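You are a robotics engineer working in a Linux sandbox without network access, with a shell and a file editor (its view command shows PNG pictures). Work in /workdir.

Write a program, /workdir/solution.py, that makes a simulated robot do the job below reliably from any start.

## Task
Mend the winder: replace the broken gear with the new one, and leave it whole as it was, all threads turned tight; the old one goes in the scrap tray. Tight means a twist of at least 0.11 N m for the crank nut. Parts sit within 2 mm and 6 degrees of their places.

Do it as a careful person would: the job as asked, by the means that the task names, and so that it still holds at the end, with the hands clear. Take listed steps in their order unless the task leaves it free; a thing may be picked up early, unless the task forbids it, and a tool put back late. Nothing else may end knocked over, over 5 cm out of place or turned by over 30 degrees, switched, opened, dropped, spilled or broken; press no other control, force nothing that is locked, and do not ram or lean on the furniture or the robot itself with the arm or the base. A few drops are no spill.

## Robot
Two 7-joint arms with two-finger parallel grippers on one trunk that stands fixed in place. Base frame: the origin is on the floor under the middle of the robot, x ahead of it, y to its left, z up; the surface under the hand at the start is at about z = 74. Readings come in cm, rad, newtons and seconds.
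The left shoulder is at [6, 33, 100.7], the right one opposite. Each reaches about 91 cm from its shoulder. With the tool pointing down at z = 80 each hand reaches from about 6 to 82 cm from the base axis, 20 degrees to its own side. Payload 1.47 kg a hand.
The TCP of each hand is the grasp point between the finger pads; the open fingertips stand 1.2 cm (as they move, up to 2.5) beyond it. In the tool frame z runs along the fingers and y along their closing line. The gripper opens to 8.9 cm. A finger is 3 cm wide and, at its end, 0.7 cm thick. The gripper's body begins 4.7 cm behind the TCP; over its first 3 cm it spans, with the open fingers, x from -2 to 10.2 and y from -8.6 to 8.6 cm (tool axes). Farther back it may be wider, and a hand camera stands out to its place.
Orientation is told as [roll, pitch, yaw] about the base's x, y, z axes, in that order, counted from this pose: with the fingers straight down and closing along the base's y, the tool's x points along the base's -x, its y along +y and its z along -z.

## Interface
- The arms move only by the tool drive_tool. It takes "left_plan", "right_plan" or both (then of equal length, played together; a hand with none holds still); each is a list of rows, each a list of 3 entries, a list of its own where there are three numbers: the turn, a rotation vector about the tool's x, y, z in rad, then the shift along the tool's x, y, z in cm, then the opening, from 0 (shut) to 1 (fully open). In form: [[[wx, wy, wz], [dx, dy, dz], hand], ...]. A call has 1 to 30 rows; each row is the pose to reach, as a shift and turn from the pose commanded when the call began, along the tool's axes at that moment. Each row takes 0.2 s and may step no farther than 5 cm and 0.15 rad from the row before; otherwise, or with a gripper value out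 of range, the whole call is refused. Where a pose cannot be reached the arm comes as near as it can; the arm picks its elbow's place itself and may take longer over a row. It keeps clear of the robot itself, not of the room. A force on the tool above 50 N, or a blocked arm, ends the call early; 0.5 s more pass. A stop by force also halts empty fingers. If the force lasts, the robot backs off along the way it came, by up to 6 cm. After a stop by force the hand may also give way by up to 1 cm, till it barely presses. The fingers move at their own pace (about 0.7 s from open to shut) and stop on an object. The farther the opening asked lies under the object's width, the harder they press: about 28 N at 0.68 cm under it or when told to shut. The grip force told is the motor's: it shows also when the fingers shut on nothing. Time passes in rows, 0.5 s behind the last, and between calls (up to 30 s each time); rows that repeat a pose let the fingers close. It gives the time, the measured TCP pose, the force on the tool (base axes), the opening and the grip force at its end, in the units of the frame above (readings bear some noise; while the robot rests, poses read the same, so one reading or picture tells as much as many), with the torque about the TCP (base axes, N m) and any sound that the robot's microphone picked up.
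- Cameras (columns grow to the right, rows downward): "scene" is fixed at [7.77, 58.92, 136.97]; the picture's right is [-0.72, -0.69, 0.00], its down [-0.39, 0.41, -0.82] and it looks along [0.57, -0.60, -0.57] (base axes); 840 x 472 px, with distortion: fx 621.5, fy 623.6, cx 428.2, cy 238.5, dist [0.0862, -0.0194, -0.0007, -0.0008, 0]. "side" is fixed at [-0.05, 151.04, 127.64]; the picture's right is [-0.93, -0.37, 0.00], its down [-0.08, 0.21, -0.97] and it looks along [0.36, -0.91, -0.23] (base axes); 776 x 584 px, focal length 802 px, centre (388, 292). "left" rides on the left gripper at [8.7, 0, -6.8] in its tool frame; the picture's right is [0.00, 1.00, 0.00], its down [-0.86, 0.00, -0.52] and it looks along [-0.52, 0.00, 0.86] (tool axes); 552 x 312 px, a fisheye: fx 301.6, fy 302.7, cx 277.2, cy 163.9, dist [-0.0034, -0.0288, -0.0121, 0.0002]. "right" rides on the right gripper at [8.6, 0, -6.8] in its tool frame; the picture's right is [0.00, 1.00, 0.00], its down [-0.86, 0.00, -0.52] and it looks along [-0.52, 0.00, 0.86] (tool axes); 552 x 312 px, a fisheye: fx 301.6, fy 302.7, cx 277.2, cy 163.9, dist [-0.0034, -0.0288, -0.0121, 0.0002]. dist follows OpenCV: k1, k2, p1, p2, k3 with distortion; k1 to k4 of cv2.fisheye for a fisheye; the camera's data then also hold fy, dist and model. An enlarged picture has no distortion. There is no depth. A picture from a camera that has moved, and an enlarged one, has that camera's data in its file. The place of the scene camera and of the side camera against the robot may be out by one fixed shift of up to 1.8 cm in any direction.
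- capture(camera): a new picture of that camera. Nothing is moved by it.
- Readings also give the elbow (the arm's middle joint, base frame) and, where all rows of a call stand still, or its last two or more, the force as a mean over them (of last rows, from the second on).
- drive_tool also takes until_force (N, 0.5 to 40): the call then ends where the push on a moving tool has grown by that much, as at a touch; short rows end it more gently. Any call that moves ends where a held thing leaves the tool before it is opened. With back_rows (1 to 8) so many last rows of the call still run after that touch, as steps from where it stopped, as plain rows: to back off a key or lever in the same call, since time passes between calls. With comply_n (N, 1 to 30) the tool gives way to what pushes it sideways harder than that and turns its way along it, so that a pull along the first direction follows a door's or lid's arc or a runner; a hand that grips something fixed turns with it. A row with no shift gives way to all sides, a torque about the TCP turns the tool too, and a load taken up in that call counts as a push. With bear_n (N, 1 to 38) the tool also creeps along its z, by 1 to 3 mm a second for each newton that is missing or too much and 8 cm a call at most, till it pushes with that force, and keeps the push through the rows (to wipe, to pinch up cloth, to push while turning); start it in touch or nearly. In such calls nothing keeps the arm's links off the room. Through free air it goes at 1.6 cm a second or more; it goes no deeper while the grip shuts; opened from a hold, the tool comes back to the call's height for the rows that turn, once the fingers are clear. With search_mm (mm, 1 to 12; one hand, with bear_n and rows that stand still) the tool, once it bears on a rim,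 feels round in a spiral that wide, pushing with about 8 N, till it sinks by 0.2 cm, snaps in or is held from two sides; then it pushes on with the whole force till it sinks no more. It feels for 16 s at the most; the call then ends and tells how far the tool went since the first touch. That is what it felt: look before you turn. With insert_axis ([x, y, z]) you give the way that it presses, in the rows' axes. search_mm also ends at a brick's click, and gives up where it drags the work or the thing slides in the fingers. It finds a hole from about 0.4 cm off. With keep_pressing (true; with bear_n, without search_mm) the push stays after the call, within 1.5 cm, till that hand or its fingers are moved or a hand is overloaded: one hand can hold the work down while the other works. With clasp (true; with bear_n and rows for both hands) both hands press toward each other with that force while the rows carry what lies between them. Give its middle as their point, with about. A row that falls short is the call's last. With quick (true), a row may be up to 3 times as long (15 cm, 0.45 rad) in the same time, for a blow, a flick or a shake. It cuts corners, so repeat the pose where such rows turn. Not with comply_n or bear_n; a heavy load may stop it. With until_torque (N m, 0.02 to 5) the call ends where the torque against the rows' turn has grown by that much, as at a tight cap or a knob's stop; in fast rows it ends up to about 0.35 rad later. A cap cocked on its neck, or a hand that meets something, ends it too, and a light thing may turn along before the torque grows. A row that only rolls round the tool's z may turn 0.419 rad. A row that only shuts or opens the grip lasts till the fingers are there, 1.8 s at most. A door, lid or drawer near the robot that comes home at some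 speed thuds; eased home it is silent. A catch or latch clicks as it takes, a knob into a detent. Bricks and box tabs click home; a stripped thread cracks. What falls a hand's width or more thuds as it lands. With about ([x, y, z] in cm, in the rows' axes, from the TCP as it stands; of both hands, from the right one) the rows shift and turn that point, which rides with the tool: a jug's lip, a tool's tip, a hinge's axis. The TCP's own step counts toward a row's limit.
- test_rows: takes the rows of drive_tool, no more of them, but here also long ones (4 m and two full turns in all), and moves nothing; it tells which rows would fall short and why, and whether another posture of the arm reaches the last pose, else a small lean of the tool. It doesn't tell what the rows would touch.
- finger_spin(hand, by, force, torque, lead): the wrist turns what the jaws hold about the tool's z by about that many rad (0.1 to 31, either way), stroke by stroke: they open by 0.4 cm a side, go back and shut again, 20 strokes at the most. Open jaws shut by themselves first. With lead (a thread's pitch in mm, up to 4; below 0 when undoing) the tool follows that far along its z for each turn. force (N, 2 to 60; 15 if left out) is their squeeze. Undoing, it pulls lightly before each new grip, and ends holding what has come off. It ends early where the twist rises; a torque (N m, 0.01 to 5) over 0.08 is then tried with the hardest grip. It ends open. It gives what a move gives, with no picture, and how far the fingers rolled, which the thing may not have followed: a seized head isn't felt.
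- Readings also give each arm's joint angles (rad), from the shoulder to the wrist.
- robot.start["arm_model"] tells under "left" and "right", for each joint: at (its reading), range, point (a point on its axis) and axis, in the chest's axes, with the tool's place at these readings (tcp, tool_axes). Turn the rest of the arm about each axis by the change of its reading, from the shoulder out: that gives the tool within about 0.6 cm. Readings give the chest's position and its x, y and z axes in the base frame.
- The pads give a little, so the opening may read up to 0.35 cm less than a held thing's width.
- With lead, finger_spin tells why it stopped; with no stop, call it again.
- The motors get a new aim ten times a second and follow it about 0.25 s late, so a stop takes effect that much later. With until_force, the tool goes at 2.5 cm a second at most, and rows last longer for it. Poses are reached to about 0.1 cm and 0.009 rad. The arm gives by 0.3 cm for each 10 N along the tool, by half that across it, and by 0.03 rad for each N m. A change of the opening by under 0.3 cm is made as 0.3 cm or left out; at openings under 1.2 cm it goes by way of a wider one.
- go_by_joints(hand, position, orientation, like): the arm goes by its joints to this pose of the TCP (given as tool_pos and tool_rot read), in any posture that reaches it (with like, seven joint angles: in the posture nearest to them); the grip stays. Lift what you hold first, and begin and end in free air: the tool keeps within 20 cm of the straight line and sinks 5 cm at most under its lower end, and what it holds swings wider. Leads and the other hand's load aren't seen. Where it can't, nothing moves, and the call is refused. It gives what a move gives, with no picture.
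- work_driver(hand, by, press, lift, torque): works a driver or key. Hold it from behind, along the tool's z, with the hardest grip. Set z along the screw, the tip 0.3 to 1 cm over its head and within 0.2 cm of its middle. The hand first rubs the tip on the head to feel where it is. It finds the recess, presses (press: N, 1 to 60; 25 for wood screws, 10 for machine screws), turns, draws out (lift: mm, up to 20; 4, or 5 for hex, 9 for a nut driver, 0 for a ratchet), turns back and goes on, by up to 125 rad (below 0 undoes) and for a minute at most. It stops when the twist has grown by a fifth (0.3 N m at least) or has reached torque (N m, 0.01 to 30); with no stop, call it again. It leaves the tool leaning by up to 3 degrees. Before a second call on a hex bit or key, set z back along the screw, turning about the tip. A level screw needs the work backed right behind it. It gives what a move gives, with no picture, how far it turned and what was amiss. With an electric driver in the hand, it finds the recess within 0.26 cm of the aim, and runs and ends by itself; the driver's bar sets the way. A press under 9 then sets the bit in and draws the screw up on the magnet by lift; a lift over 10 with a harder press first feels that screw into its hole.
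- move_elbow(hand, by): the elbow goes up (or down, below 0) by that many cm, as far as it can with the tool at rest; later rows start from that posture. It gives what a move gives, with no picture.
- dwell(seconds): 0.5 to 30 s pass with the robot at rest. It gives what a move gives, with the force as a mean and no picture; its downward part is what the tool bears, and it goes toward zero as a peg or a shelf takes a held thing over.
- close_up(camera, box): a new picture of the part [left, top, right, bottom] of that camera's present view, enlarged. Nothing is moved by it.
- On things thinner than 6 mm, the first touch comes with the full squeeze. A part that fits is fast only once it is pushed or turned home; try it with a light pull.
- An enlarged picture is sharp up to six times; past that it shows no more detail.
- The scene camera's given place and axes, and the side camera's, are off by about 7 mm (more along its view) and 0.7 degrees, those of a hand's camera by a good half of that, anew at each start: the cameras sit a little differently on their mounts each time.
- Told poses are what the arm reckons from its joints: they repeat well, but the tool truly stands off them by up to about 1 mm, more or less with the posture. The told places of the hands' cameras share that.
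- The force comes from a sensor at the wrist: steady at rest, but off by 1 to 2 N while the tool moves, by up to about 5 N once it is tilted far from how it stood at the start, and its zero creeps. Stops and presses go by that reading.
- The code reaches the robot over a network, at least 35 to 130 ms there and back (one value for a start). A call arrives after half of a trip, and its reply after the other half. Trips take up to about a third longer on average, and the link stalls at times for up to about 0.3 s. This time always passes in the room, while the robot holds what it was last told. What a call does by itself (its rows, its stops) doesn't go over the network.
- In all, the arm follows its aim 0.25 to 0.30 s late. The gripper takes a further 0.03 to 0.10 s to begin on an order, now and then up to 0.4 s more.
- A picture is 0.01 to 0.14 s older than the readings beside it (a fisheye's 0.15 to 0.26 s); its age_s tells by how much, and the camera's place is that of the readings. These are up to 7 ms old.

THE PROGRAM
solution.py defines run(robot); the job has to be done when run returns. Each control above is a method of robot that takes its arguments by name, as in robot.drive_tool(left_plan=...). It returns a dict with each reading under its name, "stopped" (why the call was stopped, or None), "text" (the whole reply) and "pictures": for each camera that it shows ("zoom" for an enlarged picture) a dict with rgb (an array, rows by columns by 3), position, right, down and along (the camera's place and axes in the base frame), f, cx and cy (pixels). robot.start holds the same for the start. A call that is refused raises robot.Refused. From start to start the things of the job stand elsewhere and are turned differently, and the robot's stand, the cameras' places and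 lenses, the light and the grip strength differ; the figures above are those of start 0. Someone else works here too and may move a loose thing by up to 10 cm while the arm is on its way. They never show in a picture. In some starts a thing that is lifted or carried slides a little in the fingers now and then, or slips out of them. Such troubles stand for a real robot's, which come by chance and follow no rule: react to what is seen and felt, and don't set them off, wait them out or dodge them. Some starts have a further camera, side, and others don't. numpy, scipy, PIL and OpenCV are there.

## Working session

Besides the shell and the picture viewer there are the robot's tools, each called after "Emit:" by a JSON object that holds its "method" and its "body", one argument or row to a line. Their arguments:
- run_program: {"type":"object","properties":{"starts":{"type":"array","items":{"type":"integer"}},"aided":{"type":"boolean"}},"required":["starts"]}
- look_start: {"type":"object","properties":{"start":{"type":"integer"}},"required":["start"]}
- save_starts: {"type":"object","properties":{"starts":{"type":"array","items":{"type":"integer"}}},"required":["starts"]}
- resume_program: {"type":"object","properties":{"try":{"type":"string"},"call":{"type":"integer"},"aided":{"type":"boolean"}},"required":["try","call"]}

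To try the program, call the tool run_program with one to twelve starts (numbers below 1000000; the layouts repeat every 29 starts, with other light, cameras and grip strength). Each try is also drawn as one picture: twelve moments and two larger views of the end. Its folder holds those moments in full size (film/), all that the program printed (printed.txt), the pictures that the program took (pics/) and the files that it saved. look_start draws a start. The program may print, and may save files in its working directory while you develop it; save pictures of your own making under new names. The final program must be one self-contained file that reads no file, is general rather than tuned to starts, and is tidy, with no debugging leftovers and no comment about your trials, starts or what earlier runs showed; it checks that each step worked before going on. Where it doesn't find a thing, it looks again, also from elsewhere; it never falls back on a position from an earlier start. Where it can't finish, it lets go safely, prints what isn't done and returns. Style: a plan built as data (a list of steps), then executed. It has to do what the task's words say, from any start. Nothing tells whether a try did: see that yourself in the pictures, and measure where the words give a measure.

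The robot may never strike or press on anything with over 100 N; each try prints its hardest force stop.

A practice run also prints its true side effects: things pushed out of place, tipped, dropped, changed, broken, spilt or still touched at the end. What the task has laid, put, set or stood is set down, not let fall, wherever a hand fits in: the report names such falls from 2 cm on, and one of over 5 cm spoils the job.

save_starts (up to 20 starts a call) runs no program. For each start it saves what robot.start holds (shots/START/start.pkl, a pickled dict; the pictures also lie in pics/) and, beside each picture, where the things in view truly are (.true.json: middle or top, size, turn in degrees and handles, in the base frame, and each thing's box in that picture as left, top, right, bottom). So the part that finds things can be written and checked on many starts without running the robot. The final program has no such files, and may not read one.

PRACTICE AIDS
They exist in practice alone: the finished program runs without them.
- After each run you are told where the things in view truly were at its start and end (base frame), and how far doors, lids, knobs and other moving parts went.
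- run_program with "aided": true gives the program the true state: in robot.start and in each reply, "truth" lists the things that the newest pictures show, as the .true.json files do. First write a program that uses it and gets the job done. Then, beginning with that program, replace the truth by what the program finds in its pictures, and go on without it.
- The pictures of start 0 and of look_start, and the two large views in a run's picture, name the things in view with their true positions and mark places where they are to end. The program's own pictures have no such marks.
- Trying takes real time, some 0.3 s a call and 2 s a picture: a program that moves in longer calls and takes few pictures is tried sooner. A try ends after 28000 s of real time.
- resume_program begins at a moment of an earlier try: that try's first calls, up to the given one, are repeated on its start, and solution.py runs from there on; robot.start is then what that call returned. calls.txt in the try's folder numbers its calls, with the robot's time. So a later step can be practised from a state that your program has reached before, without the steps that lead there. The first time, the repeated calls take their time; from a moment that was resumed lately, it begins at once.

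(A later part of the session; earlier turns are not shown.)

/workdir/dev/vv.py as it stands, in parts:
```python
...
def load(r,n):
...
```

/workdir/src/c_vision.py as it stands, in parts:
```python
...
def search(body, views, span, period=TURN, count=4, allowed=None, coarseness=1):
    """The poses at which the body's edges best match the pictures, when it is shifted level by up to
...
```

```bash
cd /workdir; for f in dev/hunt.py dev/h1.py dev/debug.py dev/drop.py dev/resume.py dev/l.sh dev/vv.py dev/ed.py dev/x3.py; do echo "#### $f"; cat $f; done; ls dev runs
```

```text
#### dev/hunt.py
TUMBLED = (1.0, 1.0, 1.0, 0.3, 0.3, 0.3)
def plausible(self, part, copy, view):
    cores, others = apply(copy.pose, part.shape.cores), self.bench.others(part)
    inside = np.any([other.holds(cores) for other in others], axis=0)
    shown = view.shows(cores, others)
    return inside.mean() < 0.25 and shown.sum() > 5 and view.share(part.hue, cores[shown]) > 0.3 and cores[:, 2].min() > self.bench.board.pose[2, 3] - 1.5

def sightings(self, part, view, centre, span):
    bench, found = self.bench, []
    shape = blurred_gear_shape() if part.teeth else part.shape
    others = bench.others(part)
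    ticks = np.arange(-span, span + 0.1, 0.5)
    terrain = bench.terrain(part)
    for lift in (0, 2, 4):
        for attitude in part.attitudes:
            guess = Body(shape, attitude)
            guess.move_to(placed(*(centre - guess.middle())[:2], bench.board.pose[2, 3] + 0.8 + lift - guess.corners()[:, 2].min()) @ attitude)
            middle = guess.middle(); size = np.ptp(guess.corners(), axis=0).max()
            grid = np.dstack([*np.meshgrid(middle[0] + ticks, middle[1] + ticks), np.full((len(ticks),) * 2, middle[2])])
            likely = (view.share(part.hue, grid[:, :, None] + at_height(circle(0.2 * size, corners=12), 0)) > 0.3) & bench.before_leaflet(grid[..., :2])
            if lift: likely &= terrain.height(grid, size / 2) > bench.board.pose[2, 3] + lift - 0.5
            if not likely.any(): continue
            low, high = grid[likely].min(axis=0), grid[likely].max(axis=0)
            guess.move_to(placed(*((low + high) / 2 - middle)) @ guess.pose)
            allowed = lambda cells: cv2.remap(likely.astype(np.float32), ((cells - grid[0, 0, :2]) / 0.5).astype(np.float32), None, cv2.INTER_LINEAR) > 0
            found += search(guess, [view], (high - low).max() / 2 + 0.5, TURN * (part.period == TURN or tilt_of(attitude) % math.pi > 0), 2, allowed, 1 if part.teeth else COARSE)
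    copies = []
    for merit, pose in sorted(found, key=lambda f: -f[0])[:60]:
        if len(copies) == 14 or merit < 0.2: break
        if not plausible(self, part, part.trial(pose), view): continue
        axes = pose[:3, :3]
        if part.teeth:
            pose = fit(Body(shape, pose, (*TUMBLED[:5], 1e-4), axes), [view], others, 0.6).pose
            copy = max((fit(part.attempt(pose @ placed(yaw=k * TURN / 96), TUMBLED), [view], others) for k in range(3)), key=lambda c: c.score)
        else:
            copy = fit(part.attempt(pose, TUMBLED), [view], others, 0.6)
        copy.merit = merit
        copies.append(copy)
    return sorted((c for c in copies if plausible(self, part, c, view)), key=lambda c: -c.score)
COARSE = 1.8
#### dev/h1.py
exec(open('/workdir/dev/vv.py').read().split("if __name__")[0]); exec(open('/workdir/dev/hunt.py').read())
class L(Lookout):
    def __init__(s,b): s.bench=b
MID={'new gear':(0,0,1.64),'broken gear':(0,0,1.64)}
def one(r):
    name,st,n1,n2,c,t,tilt,_=r; out=f's{st} z{t[2]:.0f} t{tilt}:'
    for n in (n1,n2):
        v=load(f'25.{st}',n); b=v.bench; p=b.parts[name]; b.unmount(p); t0=time.process_time()
        if np.abs(t-c)[:2].max()>10: return out+' far'
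        S=sightings(L(b),p,v,c,10); cc=Body(p.shape).corners(); mid=MID.get(name,(cc.min(0)+cc.max(0))/2)
        E=[np.linalg.norm(apply(s.pose,mid)-t) for s in S]; ok=[e<1.2 and abs(math.degrees(tilt_of(s.pose))-tilt)<12 for e,s in zip(E,S)]
        i=ok.index(True) if any(ok) else -1
        out+=f' [{"OK" if i==0 else "--" if i<0 else i} '+(f'{S[max(i,0)].score:.2f} m{S[max(i,0)].merit:.2f} e{E[max(i,0)]:.1f} t{math.degrees(tilt_of(S[max(i,0)].pose)):.0f}' if S else '')+f' f{max([s.score for s,o in zip(S,ok) if not o]+[0]):.2f} {time.process_time()-t0:.0f}s]'
    return out
if __name__=='__main__':
    import multiprocessing as mp; cv2.setNumThreads(1)
    R=[r for r in pickle.load(open('/workdir/dev/samples.pkl','rb')) if r[0].replace(' ','') in sys.argv[1:]]
    with mp.Pool(2) as P:
        for r,o in zip(R,P.imap(one,R)): print(r[0][:6],o,flush=True)
#### dev/debug.py


# ================= debugging wrapper (not part of the final program)
import time as _time, pickle as _pickle, traceback as _tb, os as _os, sys as _sys
np.set_printoptions(precision=2, suppress=True, linewidth=200)
_D = dict(log=None, n=0, calls=0, truth={}, t=0, depth=0, t0=_time.time(), mender=None)
_NAMES = {"winder": "winder base", "nut": "crank nut", "cone": "winding cone", "crank": "winder crank", "guard": "gear guard", "pinion": "spindle pinion", "idler": "idler gear"}
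def _log(*a):
    if _D["log"] is None: _D["log"] = open("log.txt", "w")
    print(f"[{_D['calls']:3d} {_D['t']:5.0f}]" + " " * _D["depth"], *a, file=_D["log"], flush=True)
def _desc(T): return f"[{T[0,3]:.2f} {T[1,3]:.2f} {T[2,3]:.2f}] y{math.degrees(yaw_of(T)):.1f} t{math.degrees(tilt_of(T)):.1f}"
def _versus(part, pose):
    t = _D["truth"].get(_NAMES.get(part.name, part.name))
    if not t: return ""
    c = Body(part.shape).corners(); mid = (c.min(0) + c.max(0)) / 2
    mid = {"winder": (-4.9, 0, 5.3), "new gear": (0, 0, 1.64), "broken gear": (0, 0, 1.64), "scrap tray": (0, 0, 1.0)}.get(part.name, mid)
    dy = math.degrees(wrapped(yaw_of(pose) - math.radians(t["yaw"]), part.period or TURN / 4))
    return f" | err {apply(pose, mid) - t['centre']} dyaw {dy:.1f} tilt {t['tilt']}"
class _Robot:
    def __init__(s, r): s.r, s.start, s.Refused = r, r.start, r.Refused; s.take(r.start)
    def take(s, r):
        _D["t"] = r.get("t", _D["t"])
        for t in r.get("truth") or []:
            if "centre" in t: _D["truth"][t["name"]] = t
    def __getattr__(s, name):
        def call(**k):
            _D["calls"] += 1
            try: r = getattr(s.r, name)(**k)
            except s.Refused as e: _log("REFUSED", name, e); raise
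            s.take(r); _D["last"] = r
            if name not in ("capture", "close_up"):
                h = k.get("hand") or ("right" if "right_plan" in k else "left"); plan = k.get(h + "_plan")
                opts = {a: b for a, b in k.items() if not a.endswith("_plan") and a != "hand"}
                extra = [l for l in r["text"].split("\n") if not l.startswith(("left", "right", "chest", "t:", "stopped"))]
                _log(f". {h[0]} {name[:5]} {len(plan) if plan else ''} {opts or ''} ->", r[h + "_tool_pos"], r[h + "_tool_rot"], "F", r[h + "_ft_force"], "T", r[h + "_torque"], "o", r[h + "_opening"], "J", [round(r[h + "_joint angles"][i], 1) for i in (0, 1, 2, 6)], (r["stopped"] or "").replace("stopped in ", "").replace(f" ({h} hand)", "").replace("the force on the tool ", "F ")[:150], " ".join(extra)[:200])
            return r
        return call
def _trace(cls, name):
    f = getattr(cls, name)
    def g(self, *a, **k):
        _D["mender"] = self
        if name == "carry_out":
            _pickle.dump(dict(step=[i for i, s in enumerate(PLAN) if s[1] is a[0] and s[2] == a[1]][0], board=self.bench.board.pose.tolist(),
                parts={n: (q.pose.tolist(), q.found, q.sure, q in self.bench.base.riders) for n, q in self.bench.parts.items()},
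                hands=[(h.aim.tolist(), h.width, h.mount.tolist(), h.calibrated, h is self.active) for h in self.hands]), open(f"state_{_D['calls']}.pkl", "wb"))
        _log(name, *[getattr(x, "name", x if isinstance(x, str) else "") for x in a]); _D["depth"] += 1
        try: return f(self, *a, **k)
        except Trouble as e:
            if not getattr(e, "logged", 0): _log("TROUBLE", e); e.logged = 1
            raise
        finally:
            _D["depth"] -= 1
            if name in ("locate", "review", "see_held", "release"):
                p = a[0].held if name == "see_held" else a[-1]
                if p: _log(f"= {p.name} {_desc(p.pose)} seat {np.array(self.bench.off_seat(p))}{_versus(p, p.pose)}")
            if name == "calibrate": _log("= mount", a[0].mount[:3, 3], np.degrees(rotation_vector(a[0].mount[:3, :3])))
    g.__name__ = name; setattr(cls, name, g)
for _c, _ns in ((Lookout, "calibrate inspect locate survey withdraw"), (Mender, "approach close_on lift see_held release lay park line_up insert review recover carry_out")):
    for _n in _ns.split():
        if hasattr(_c, _n): _trace(_c, _n)
def _overlay(v, bodies, others):
    im = v.rgb[..., ::-1].copy()
    for b in bodies:
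        P, t = b.edges(v.eye); sh = v.shows(P, others); P, t = P[sh], t[sh]
        if len(P) < 3: continue
        off, g, cl, sc = v.match(P, t, 0.05)
        for q, o, c, s in zip(v.project(P), off, cl, sc):
            cv2.circle(im, (int(q[0] * 8), int(q[1] * 8)), 6, (0, 255, 0) if c > .5 and abs(o) < max(.04, 1.2 / s) else (255, 0, 255), -1, cv2.LINE_AA, 3)
    return im
_best_fit = Lookout.best_fit
def _bf(self, part, views, *a, **k):
    t0 = _time.process_time(); b = _best_fit(self, part, views, *a, **k); v = views[-1]
    _log(f"fit {part.name} v{[getattr(x, 'n', 0) for x in views]} {a} score {b.score:.2f} n{b.seen:.0f} {'flat' if b.sigma[2] < .05 else 'free'} {_desc(b.pose)}{_versus(part, b.pose)} {_time.process_time() - t0:.1f}s")
    cv2.imwrite(f"o{getattr(v, 'n', 0):03d}_{part.name.replace(' ', '')}.jpg", _overlay(v, [b], self.bench.others(part)))
    return b
Lookout.best_fit = _bf
_fit = fit
def fit(b, views, others=(), *a, **k):
    r = _fit(b, views, others, *a, **k); who = _sys._getframe(1).f_code.co_name
    if who not in ("fitted", "<genexpr>", "<listcomp>"):
        _log(f"fit in {who} v{[getattr(x, 'n', 0) for x in views]} score {b.score:.2f} n{b.seen:.0f} {_desc(b.pose)}")
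        cv2.imwrite(f"o{getattr(views[-1], 'n', 0):03d}_{who}.jpg", _overlay(views[-1], [b], others))
    return r
_picture = Hand.picture
def _pic(self, *a, **k):
    v = _picture(self, *a, **k); _D["n"] += 1; v.n = _D["n"]
    p = list(_D["last"]["pictures"].values())[0]; m = _D["mender"]
    _pickle.dump(dict(pic={**p, "rgb": cv2.imencode(".png", np.asarray(p["rgb"]))[1]}, told=v.told, mount=self.mount.copy(), tool=self.pose, opening=self.opening, hand=self.name,
                      truth=dict(_D["truth"]), parts={n: (q.pose, q.found, q in m.bench.base.riders) for n, q in m.bench.parts.items()}, board=m.bench.board.pose), open(f"v{v.n:03d}.pkl", "wb"))
    return v
Hand.picture = _pic
_run = run
_STATE = None
def _resumed(robot):
    now = robot.start; st = _STATE["start"]; robot.start = st
    for p in st["pictures"].values(): p["rgb"] = np.zeros((312, 552, 3), np.uint8)
    init = Mender.__init__
    def new_init(self, r):
        init(self, r); b = self.bench; b.board.pose = np.array(_STATE["board"]); b.base.riders = []
        for n, (pose, found, sure, on) in _STATE["parts"].items():
            q = b.parts[n]; q.pose, q.found, q.sure = np.array(pose), found, sure
            if on: b.base.riders.append(q)
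        for h, (aim, width, mount, cal, act) in zip(self.hands, _STATE["hands"]):
            h.aim, h.width, h.mount[:] = np.array(aim), width, np.array(mount)
            if "left_tool_pos" in now: h.readings = now
            else: h.readings = robot.dwell(seconds=0.5)
            h.calibrated = cal
            if act: self.active = h
    Mender.__init__ = new_init; Mender.survey = lambda self: None
    _D["calls"] = _STATE["call"]; _D["n"] = 100
    _STATE["plan"] = list(PLAN); co = Mender.carry_out
    def skip(self, action, name):
        i = [i for i, s in enumerate(PLAN) if s[1] is action and s[2] == name][0]
        if _STATE["step"] <= i <= _STATE["last"]: co(self, action, name)
    Mender.carry_out = skip
    robot.dwell = robot.r.dwell
def run(robot):
    try:
        robot = _Robot(robot)
        if _STATE: _resumed(robot)
        _run(robot)
    except Exception: _log("\n".join(l for l in _tb.format_exc().split("\n") if "^^" not in l and "~~" not in l and " in g" not in l and "try: return" not in l)); print(_tb.format_exc()[-200:])
    print(f"calls {_D['calls']} pictures {_D['n']} t {_D['t']:.0f} real {_time.time() - _D['t0']:.0f}")
#### dev/drop.py
import random as _random
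_RNG = _random.Random(); _DROP = dict(p=1.0, armed=False, left=99)
_drive, _lift = Hand.drive, Mender.lift
def _lift2(self, hand, part):
    _lift(self, hand, part); _DROP["armed"] = _RNG.random() < _DROP["p"] and _DROP["left"] > 0 and (_DROP.get("only") is None or part.name in _DROP["only"])
def _drive2(self, poses, **options):
    if self.held and _DROP["armed"] and len(poses) > 2 and not options:
        _DROP["armed"] = False; _DROP["left"] -= 1
        k = _RNG.choice([0, len(poses) - 1] + 2 * list(range(len(poses)))[:len(poses)]) ; poses = poses[:k + 2][:30]
        steps = [inverse(self.aim) @ pose for pose in poses]
        rows = [[rotation_vector(s[:3, :3]).tolist(), s[:3, 3].tolist(), (self.width if i < k else self.held_width + 1.2) / WIDEST] for i, s in enumerate(steps)]
        reply = self.robot.drive_tool(**{self.name + "_plan": rows}); self.width = self.held_width + 1.2; self.held_width = 99
        _log("FORCED DROP", self.held.name, k); self.note(reply)
    return _drive(self, poses, **options)
Hand.drive, Mender.lift = _drive2, _lift2
#### dev/resume.py
# resume.py RUN CALL [LAST_STEP] [extra.py] : build solution.py to go on from that saved state
import sys,pickle,glob,os,numpy as np
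a=sys.argv[1].split('.'); d=glob.glob(f'/workdir/runs/{int(a[0]):03d}_start{a[1]}')[0]; n=int(d.split('start')[-1].split('_')[0])
st=pickle.load(open(f'{d}/state_{sys.argv[2]}.pkl','rb')); s=pickle.load(open(f'/workdir/shots/{n}/start.pkl','rb'))
def plain(x):
    if isinstance(x,dict): return {k:plain(v) for k,v in x.items() if k not in('rgb','text','truth','scene','side')}
    if isinstance(x,(list,tuple,np.ndarray)): return [plain(v) for v in x]
    return x.item() if isinstance(x,np.generic) else x
st=plain(st); st.update(start=plain(s),call=int(sys.argv[2]),last=int(sys.argv[3]) if len(sys.argv)>3 else 99)
open('/tmp/state.py','w').write(f'_STATE = {st!r}\n'+(open(sys.argv[4]).read() if len(sys.argv)>4 else ''))
os.system('/workdir/dev/build.sh /tmp/state.py')
#### dev/l.sh
#!/bin/bash
# l.sh RUN START : print the log
cat $(ls -d /workdir/runs/$(printf %03d $1)_start$2 /workdir/runs/$(printf %03d $1)_start$2_* 2>/dev/null| head -1)/log.txt
#### dev/vv.py
import pickle,os,sys,glob,json,time
exec(compile(''.join(open(f).read() for f in sorted(glob.glob('/workdir/src/[a-z]_*.py'))),'src','exec'))
np.set_printoptions(precision=2,suppress=True,linewidth=180)
_v=open('/workdir/dev/vis.py').read(); exec(_v[_v.index('def overlay'):_v.index('def winder')])
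def rundir(r):
    a=str(r).split('.'); return glob.glob(f'/workdir/runs/{int(a[0]):03d}_'+(f'start{a[1]}' if len(a)>1 else '*'))[0]
def load(r,n):
    d=pickle.load(open(f'{rundir(r)}/v{n:03d}.pkl','rb')); p=dict(d['pic']); p['rgb']=cv2.imdecode(p['rgb'],1)
    v=View(p,d['told'],d['mount'],Body(finger_shape(d['opening']),d['tool'])); v.d=d; v.name=f'{r}/{n}'; v.truth=d['truth']
    b=Bench(); b.board.pose=d['board']; b.base.riders=[]
    for k,(pose,found,on) in d['parts'].items():
        q=b.parts[k]; q.pose=pose; q.found=found
        if on: b.base.riders.append(q)
    v.bench=b
    return v
def raw(v):
    im=v.rgb[...,::-1].copy(); cv2.putText(im,v.name,(4,16),0,.6,(0,255,255),1); return im
if __name__=='__main__' and sys.argv[0].endswith('vv.py'):
    r=sys.argv[1]; ims=[]
    for a in sys.argv[4:]:
        if a[0]=='o':
            for f in sorted(glob.glob(f'{rundir(r)}/o{int(a[1:]):03d}_*.jpg')):
                im=cv2.imread(f); cv2.putText(im,os.path.basename(f),(4,16),0,.6,(0,255,255),1); ims.append(im)
        else: ims.append(raw(load(r,int(a))))
    sheet(ims,int(sys.argv[2]),int(sys.argv[3]))
#### dev/ed.py
def ed(f,*pairs):
    p='/workdir/'+f; s=open(p).read()
    for a,b in zip(pairs[::2],pairs[1::2]):
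        assert s.count(a)==1,(s.count(a),a)
        s=s.replace(a,b)
    open(p,'w').write(s)
#### dev/x3.py
import random as _random
_RNG = _random.Random(); _DROP = dict(p=1.0, armed=False, left=99)
_drive, _lift = Hand.drive, Mender.lift
def _lift2(self, hand, part):
    _lift(self, hand, part); _DROP["armed"] = _RNG.random() < _DROP["p"] and _DROP["left"] > 0 and (_DROP.get("only") is None or part.name in _DROP["only"])
def _drive2(self, poses, **options):
    if self.held and _DROP["armed"] and len(poses) > 2 and not options:
        _DROP["armed"] = False; _DROP["left"] -= 1
        k = _RNG.choice([0, len(poses) - 1] + 2 * list(range(len(poses)))[:len(poses)]) ; poses = poses[:k + 2][:30]
        steps = [inverse(self.aim) @ pose for pose in poses]
        rows = [[rotation_vector(s[:3, :3]).tolist(), s[:3, 3].tolist(), (self.width if i < k else self.held_width + 1.2) / WIDEST] for i, s in enumerate(steps)]
        reply = self.robot.drive_tool(**{self.name + "_plan": rows}); self.width = self.held_width + 1.2; self.held_width = 99
        _log("FORCED DROP", self.held.name, k); self.note(reply)
    return _drive(self, poses, **options)
Hand.drive, Mender.lift = _drive2, _lift2
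def _carry(self, action, name):
    part = self.bench.parts[name]; _D["mender"] = self
    if name == "winder": return
    try:
        self.review(part); action(self, part)
    except Trouble as e:
        hand = self.active; self.recover()
        if "slipped" in str(e):
            centre = np.append(part.middle()[:2], self.bench.board.pose[2, 3] + 2.5); views = []
            hand.open_to(WIDEST)
            for _ in range(2):
                views.append(self.face(centre, 27, views, [hand]).picture(centre + at_height(square(20), 0)))
            t = _D["truth"][_NAMES.get(name, name)]
            _log("SAMPLE", name, [v.n for v in views], centre, t["centre"], t["tilt"], "from", _desc(part.pose))
            part.move_to(placed(*(np.array(t["centre"]) - part.middle() + UP * (t["tilt"] > 10))) @ part.pose)
    if name == "new gear": raise Trouble("end")
Mender.carry_out = _carry
dev:
b1.py
build.sh
c1.py
d1.py
d2.py
debug.py
drop.py
e1.py
e10.py
e11.py
e2.py
e3.py
e4.py
e5.py
e6.py
e7.py
e8.py
e9.py
ed.py
f1.py
g1.py
g2.py
h1.py
hunt.py
l.sh
lay.py
lib0.py
log.sh
m1.py
m2.py
m3.py
m4.py
m5.py
m6.py
mont.py
mount0.pkl
p1.py
resume.py
samples.pkl
sheet.py
vis.py
vv.py
x1.py
x2.py
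x3.py

runs:
003_start0
004_start0
005_start0
006_start0
007_start0
008_start0
009_start0
010_start0
011_start0
012_start0
013_start0
014_start0
015_start0
016_start0
017_start0
018_start0
019_start0
020_start1
020_start2
020_start3
021_start0
021_start1
021_start10
021_start13
021_start17
021_start20
021_start26
021_start27
021_start3
021_start4
022_start0
022_start1
022_start3
022_start4
022_start5
022_start6
022_start7
022_start8
023_start0
023_start1
023_start3
023_start4
023_start5
023_start6
023_start7
023_start8
024_start3
025_start10
025_start11
025_start12
025_start13
025_start14
025_start15
025_start16
025_start17
025_start18
025_start9
```

```bash
cd /workdir; cat > /tmp/j.py <<'E'
import re,glob
for f in sorted(glob.glob('/workdir/runs/023_*/log.txt')):
    held=False; out=[]; J=None; cur=None
    for l in open(f):
        m=re.search(r' J \[(.*?)\]',l)
        if m: J=eval(m.group(1)); 
        if re.search(r'\] *lift ',l): held=True; cur=[l.split('lift')[1].strip()[:12],J,0,None]
        if held and 'go_by' in l: cur[2]+=1; cur.append(prev)
        if held and m: cur[3]=J
        if m: prev=J
        if held and re.search(r'\] *release ',l):
            held=False
            if cur[2] or abs(cur[3][0])+abs(cur[3][2])>2: out.append(cur)
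    print(f[14:25],sum('go_by' in l for l in open(f)),*out,sep='\n   ')
E
python /tmp/j.py; python - <<'E'
import pickle
s=pickle.load(open('/workdir/shots/0/start.pkl','rb'))
print(s['arm_model']['left']['range'])
E
```

```text
023_start0/
   11
   ['left cone', (-0.7, 0.8, 1.2, -1.4), 0, (-1.3, 0.6, 1.6, -1.1)]
023_start1/
   3
023_start3/
   2
023_start4/
   5
023_start5/
   2
023_start6/
   3
   ['left cone', (1.1, 0.7, -1.0, 1.3), 0, (1.1, 0.5, -1.1, 1.0)]
023_start7/
   5
023_start8/
   2
   ['left cone', (0.9, 0.4, -0.9, 1.6), 0, (1.2, -0.1, -0.9, 2.3)]
[[-3.05433, 3.05433], [-2.02458, 2.05949], [-3.05433, 3.05433], [-0.05236, 3.15905], [-3.05433, 3.05433], [-1.65806, 3.10669], [-3.05433, 3.05433]]
```

```bash
cd /workdir; OMP_NUM_THREADS=1 timeout 570 python dev/h1.py crank cone guard
```

```text
cone s9 z76 t94: far
cone s10 z83 t0: [OK 0.77 m0.65 e0.1 t1 f0.54 5s] [OK 0.75 m0.59 e0.1 t1 f0.38 4s]
cone s11 z79 t0: [OK 0.79 m0.57 e0.3 t0 f0.53 4s] [OK 0.77 m0.66 e0.2 t0 f0.42 5s]
cone s12 z83 t0: [OK 0.59 m0.50 e0.2 t0 f0.32 5s] [OK 0.66 m0.65 e0.2 t1 f0.31 5s]
cone s13 z77 t106: [OK 0.57 m0.53 e0.4 t112 f0.42 5s] [OK 0.67 m0.48 e0.2 t109 f0.42 5s]
cone s14 z83 t0: [OK 0.60 m0.57 e0.2 t1 f0.42 5s] [OK 0.66 m0.67 e0.4 t1 f0.45 5s]
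cone s15 z77 t106: far
cone s16 z80 t0: [OK 0.75 m0.50 e0.1 t0 f0.51 4s] [OK 0.69 m0.70 e0.2 t0 f0.37 4s]
cone s17 z79 t18: [OK 0.78 m0.70 e0.1 t18 f0.37 4s] [OK 0.69 m0.63 e0.1 t18 f0.42 5s]
cone s18 z80 t0: [OK 0.79 m0.67 e0.3 t0 f0.48 4s] [OK 0.77 m0.72 e0.2 t0 f0.43 5s]
crank s9 z77 t0: [OK 0.81 m0.81 e0.8 t1 f0.58 12s] [OK 0.86 m0.76 e0.6 t1 f0.68 13s]
crank s10 z76 t92: [-- 0.73 m0.73 e1.5 t97 f0.73 13s] [1 0.65 m0.68 e1.2 t88 f0.68 14s]
crank s11 z77 t0: [OK 0.89 m0.85 e0.3 t1 f0.74 6s] [OK 0.87 m0.81 e0.6 t2 f0.59 7s]
crank s12 z77 t0: [OK 0.83 m0.77 e0.4 t1 f0.57 5s] [OK 0.83 m0.81 e0.5 t2 f0.66 5s]
crank s13 z77 t0: [OK 0.84 m0.67 e0.2 t1 f0.68 14s] [OK 0.82 m0.66 e0.4 t2 f0.52 13s]
crank s14 z76 t92: [-- 0.83 m0.78 e2.6 t87 f0.83 14s] [-- 0.69 m0.69 e3.8 t118 f0.69 13s]
crank s15 z81 t26: [OK 0.81 m0.60 e0.3 t25 f0.36 14s] [OK 0.79 m0.62 e0.2 t26 f0.50 14s]
crank s16 z76 t92: [OK 0.76 m0.66 e0.8 t89 f0.74 14s] [-- 0.64 m0.61 e2.2 t67 f0.64 14s]
crank s17 z81 t11: [2 0.65 m0.59 e0.1 t10 f0.78 14s] [-- 0.56 m0.59 e2.1 t24 f0.56 14s]
crank s18 z77 t0: [OK 0.89 m0.77 e0.2 t1 f0.78 14s] [OK 0.87 m0.66 e0.3 t2 f0.54 10s]
guard s9 z76 t0: [1 0.79 m0.75 e0.1 t1 f0.80 15s] [OK 0.70 m0.66 e0.2 t1 f0.43 15s]
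guard s11 z79 t0: [OK 0.94 m0.70 e0.2 t1 f0.62 15s] [OK 0.88 m0.73 e0.2 t0 f0.53 16s]
guard s13 z76 t0: [OK 0.75 m0.63 e0.0 t1 f0.42 15s] [OK 0.78 m0.58 e0.1 t0 f0.46 15s]
guard s15 z78 t25: [OK 0.82 m0.57 e0.3 t25 f0.81 14s] [OK 0.81 m0.55 e0.2 t25 f0.40 15s]
guard s16 z78 t35: [OK 0.77 m0.67 e0.1 t35 f0.38 15s] [OK 0.79 m0.66 e0.1 t35 f0.50 14s]
guard s17 z76 t0: [OK 0.75 m0.63 e0.2 t1 f0.53 15s] [OK 0.74 m0.59 e0.0 t1 f0.46 14s]
guard s18 z79 t23: [OK 0.84 m0.56 e0.1 t23 f0.47 14s] [OK 0.90 m0.65 e0.2 t22 f0.54 15s]
```

```bash
cd /workdir; dev/l.sh 23 3 | awk '/carry_out  nut/{n++} n==2' | sed -n '1,400p' | grep -n -i -E "line_up|finge|until_force|= nut|release" | cut -c1-330 | head -20; ls runs/023_start3 | grep -v -E "^(o|v|state)"; grep -h -B1 -A1 "until_force': 20" runs/025_*/log.txt | grep "until_force': 20" | sed -E 's/.* F (\[[^]]*\]).*/\1/' | awk -F, '{print $3}' | tr -d ']' | sort -n | tr '\n' ' '
```

```text
3:[191   534]  = nut [69.20 12.14 74.87] y103.5 t0.0 seat [10.36 -5.32  0.  ] | err [ 0.1  -0.16  0.07] dyaw 7.5 tilt 0
9:[196   542]   . l drive 10 {'until_force': 5} -> [69.16, 12.3, 77.69] [0.003, 0.002, -2.379] F [-0.4, 0.5, 0.3] T [-0.07, -0.07, -0.01] o 3.56 J [0.4, 0.9, -0.1, 1.0]  
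13:[198   544]   . l drive 3 {'until_force': 20} -> [69.2, 12.27, 78.63] [0.002, 0.002, -2.379] F [-0.1, 0.7, -0.2] T [-0.1, -0.03, 0.0] o 2.16 J [0.4, 0.9, -0.1, 1.0]  
14:[198   544]  line_up left
19:[200   547]   = nut [59.88 7.57 82.14] y112.4 t2.4 seat [0.04 1.93 0.04] | err [-0.04 -0.05 -0.06] dyaw 7.4 tilt 0
25:[203   549]   = nut [59.85 7.56 82.19] y112.9 t0.8 seat [0.03 1.98 0.01] | err [-0.05 -0.04 -0.11] dyaw 6.9 tilt 2
26:[204   553]  . l drive 17 {'until_force': 2.5} -> [60.01, 7.74, 83.65] [-0.005, -0.045, -2.215] F [-0.2, 0.3, 0.2] T [-0.04, -0.02, 0.0] o 2.16 J [0.5, 0.6, -0.1, 1.3] row 13: F changed by as much as was asked; the commanded pose now lies on the row's line, as far along as the tool got 
27:[205   594]  . l finge  {'by': 12.566370614359172, 'force': 25, 'lead': 1.0, 'torque': 0.17} -> [59.97, 7.63, 83.47] [0.019, 0.049, 0.913] F [-0.5, 0.5, 0.3] T [-0.08, -0.08, -0.01] o 3.28 J [0.0, 0.6, 0.5, -1.6]  fingers rolled: 12.566 strokes: 5
29:[207   643]  . l finge  {'by': 12.566370614359172, 'force': 25, 'lead': 1.0, 'torque': 0.17} -> [59.88, 7.61, 83.37] [-0.002, 0.01, 0.909] F [-0.2, 0.5, 0.4] T [-0.07, -0.02, -0.01] o 3.16 J [0.1, 0.6, 0.5, -1.6]  fingers rolled: 12.566 strokes: 5
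31:[209   693]  . l finge  {'by': 12.566370614359172, 'force': 25, 'lead': 1.0, 'torque': 0.17} -> [59.89, 7.62, 83.25] [-0.01, -0.012, 0.897] F [-0.2, 0.5, 0.0] T [-0.07, -0.04, -0.02] o 3.16 J [0.1, 0.6, 0.5, -1.6]  fingers rolled: 12.566 strokes: 5
33:[211   706]  . l finge  {'by': 12.566370614359172, 'force': 25, 'lead': 1.0, 'torque': 0.17} -> [59.88, 7.59, 83.24] [0.002, 0.0, 0.71] F [-0.4, 0.5, -0.1] T [-0.06, -0.06, -0.01] o 3.16 J [0.0, 0.6, 0.5, -1.8] the twist at the wrist rose to the torque asked for fingers rolled: 0.017 strokes: 2
34:[211   706]  release left nut
38:[214   710]  = nut [59.88 7.57 80.21] y112.9 t0.0 seat [0. 0. 0.] | err [-0.02 -0.13  0.01] dyaw 4.9 tilt 0
44:[218   715]  = nut [59.88 7.57 80.22] y112.9 t0.2 seat [ 0. -0.  0.] | err [-0.01 -0.13  0.02] dyaw 4.9 tilt 0
53:[223   723]   . l drive 11 {'until_force': 5} -> [41.32, 12.21, 81.93] [0.002, 0.003, 1.964] F [-0.2, 0.6, 0.0] T [-0.07, -0.03, -0.01] o 5.96 J [0.1, 0.1, 0.4, -0.6]  
57:[225   726]   . l drive 3 {'until_force': 20} -> [41.37, 12.21, 82.94] [0.002, 0.003, 1.964] F [-0.2, 0.7, -0.7] T [-0.1, -0.03, -0.02] o 3.6 J [0.1, 0.0, 0.4, -0.6]  
59:[225   726]   line_up left
65:[228   734]   . l drive 19 {'until_force': 3} -> [56.31, 16.44, 86.53] [0.002, 0.005, 1.962] F [0.2, 0.6, 0.6] T [-0.09, -0.02, -0.01] o 3.6 J [0.0, 0.3, 0.3, -0.8] row 18: F changed by as much as was asked; the commanded pose now lies on the row's line, as far along as the tool got 
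66:[228   734]   release left cone
calls.txt
film
film.png
log.txt
pics
printed.txt
solution.py
 -14.0  -13.9  -2.5  -1.6  -1.6  -1.5  -1.5  -1.4  -1.3  -1.3  -1.2  -1.2  -1.2  -1.1  -1.1  -1.0  -1.0  -0.9  -0.9  -0.9  -0.9  -0.9  -0.8  -0.8  -0.8  -0.8  -0.7  -0.7  -0.7  -0.7  -0.7  -0.7  -0.7  -0.7  -0.7  -0.6  -0.6  -0.6  -0.6  -0.6  -0.6  -0.5  -0.5  -0.5  -0.4  -0.3  -0.3  -0.3  -0.3  -0.3  -0.3  -0.3  -0.2  -0.2  -0.2  -0.1  -0.1 
```

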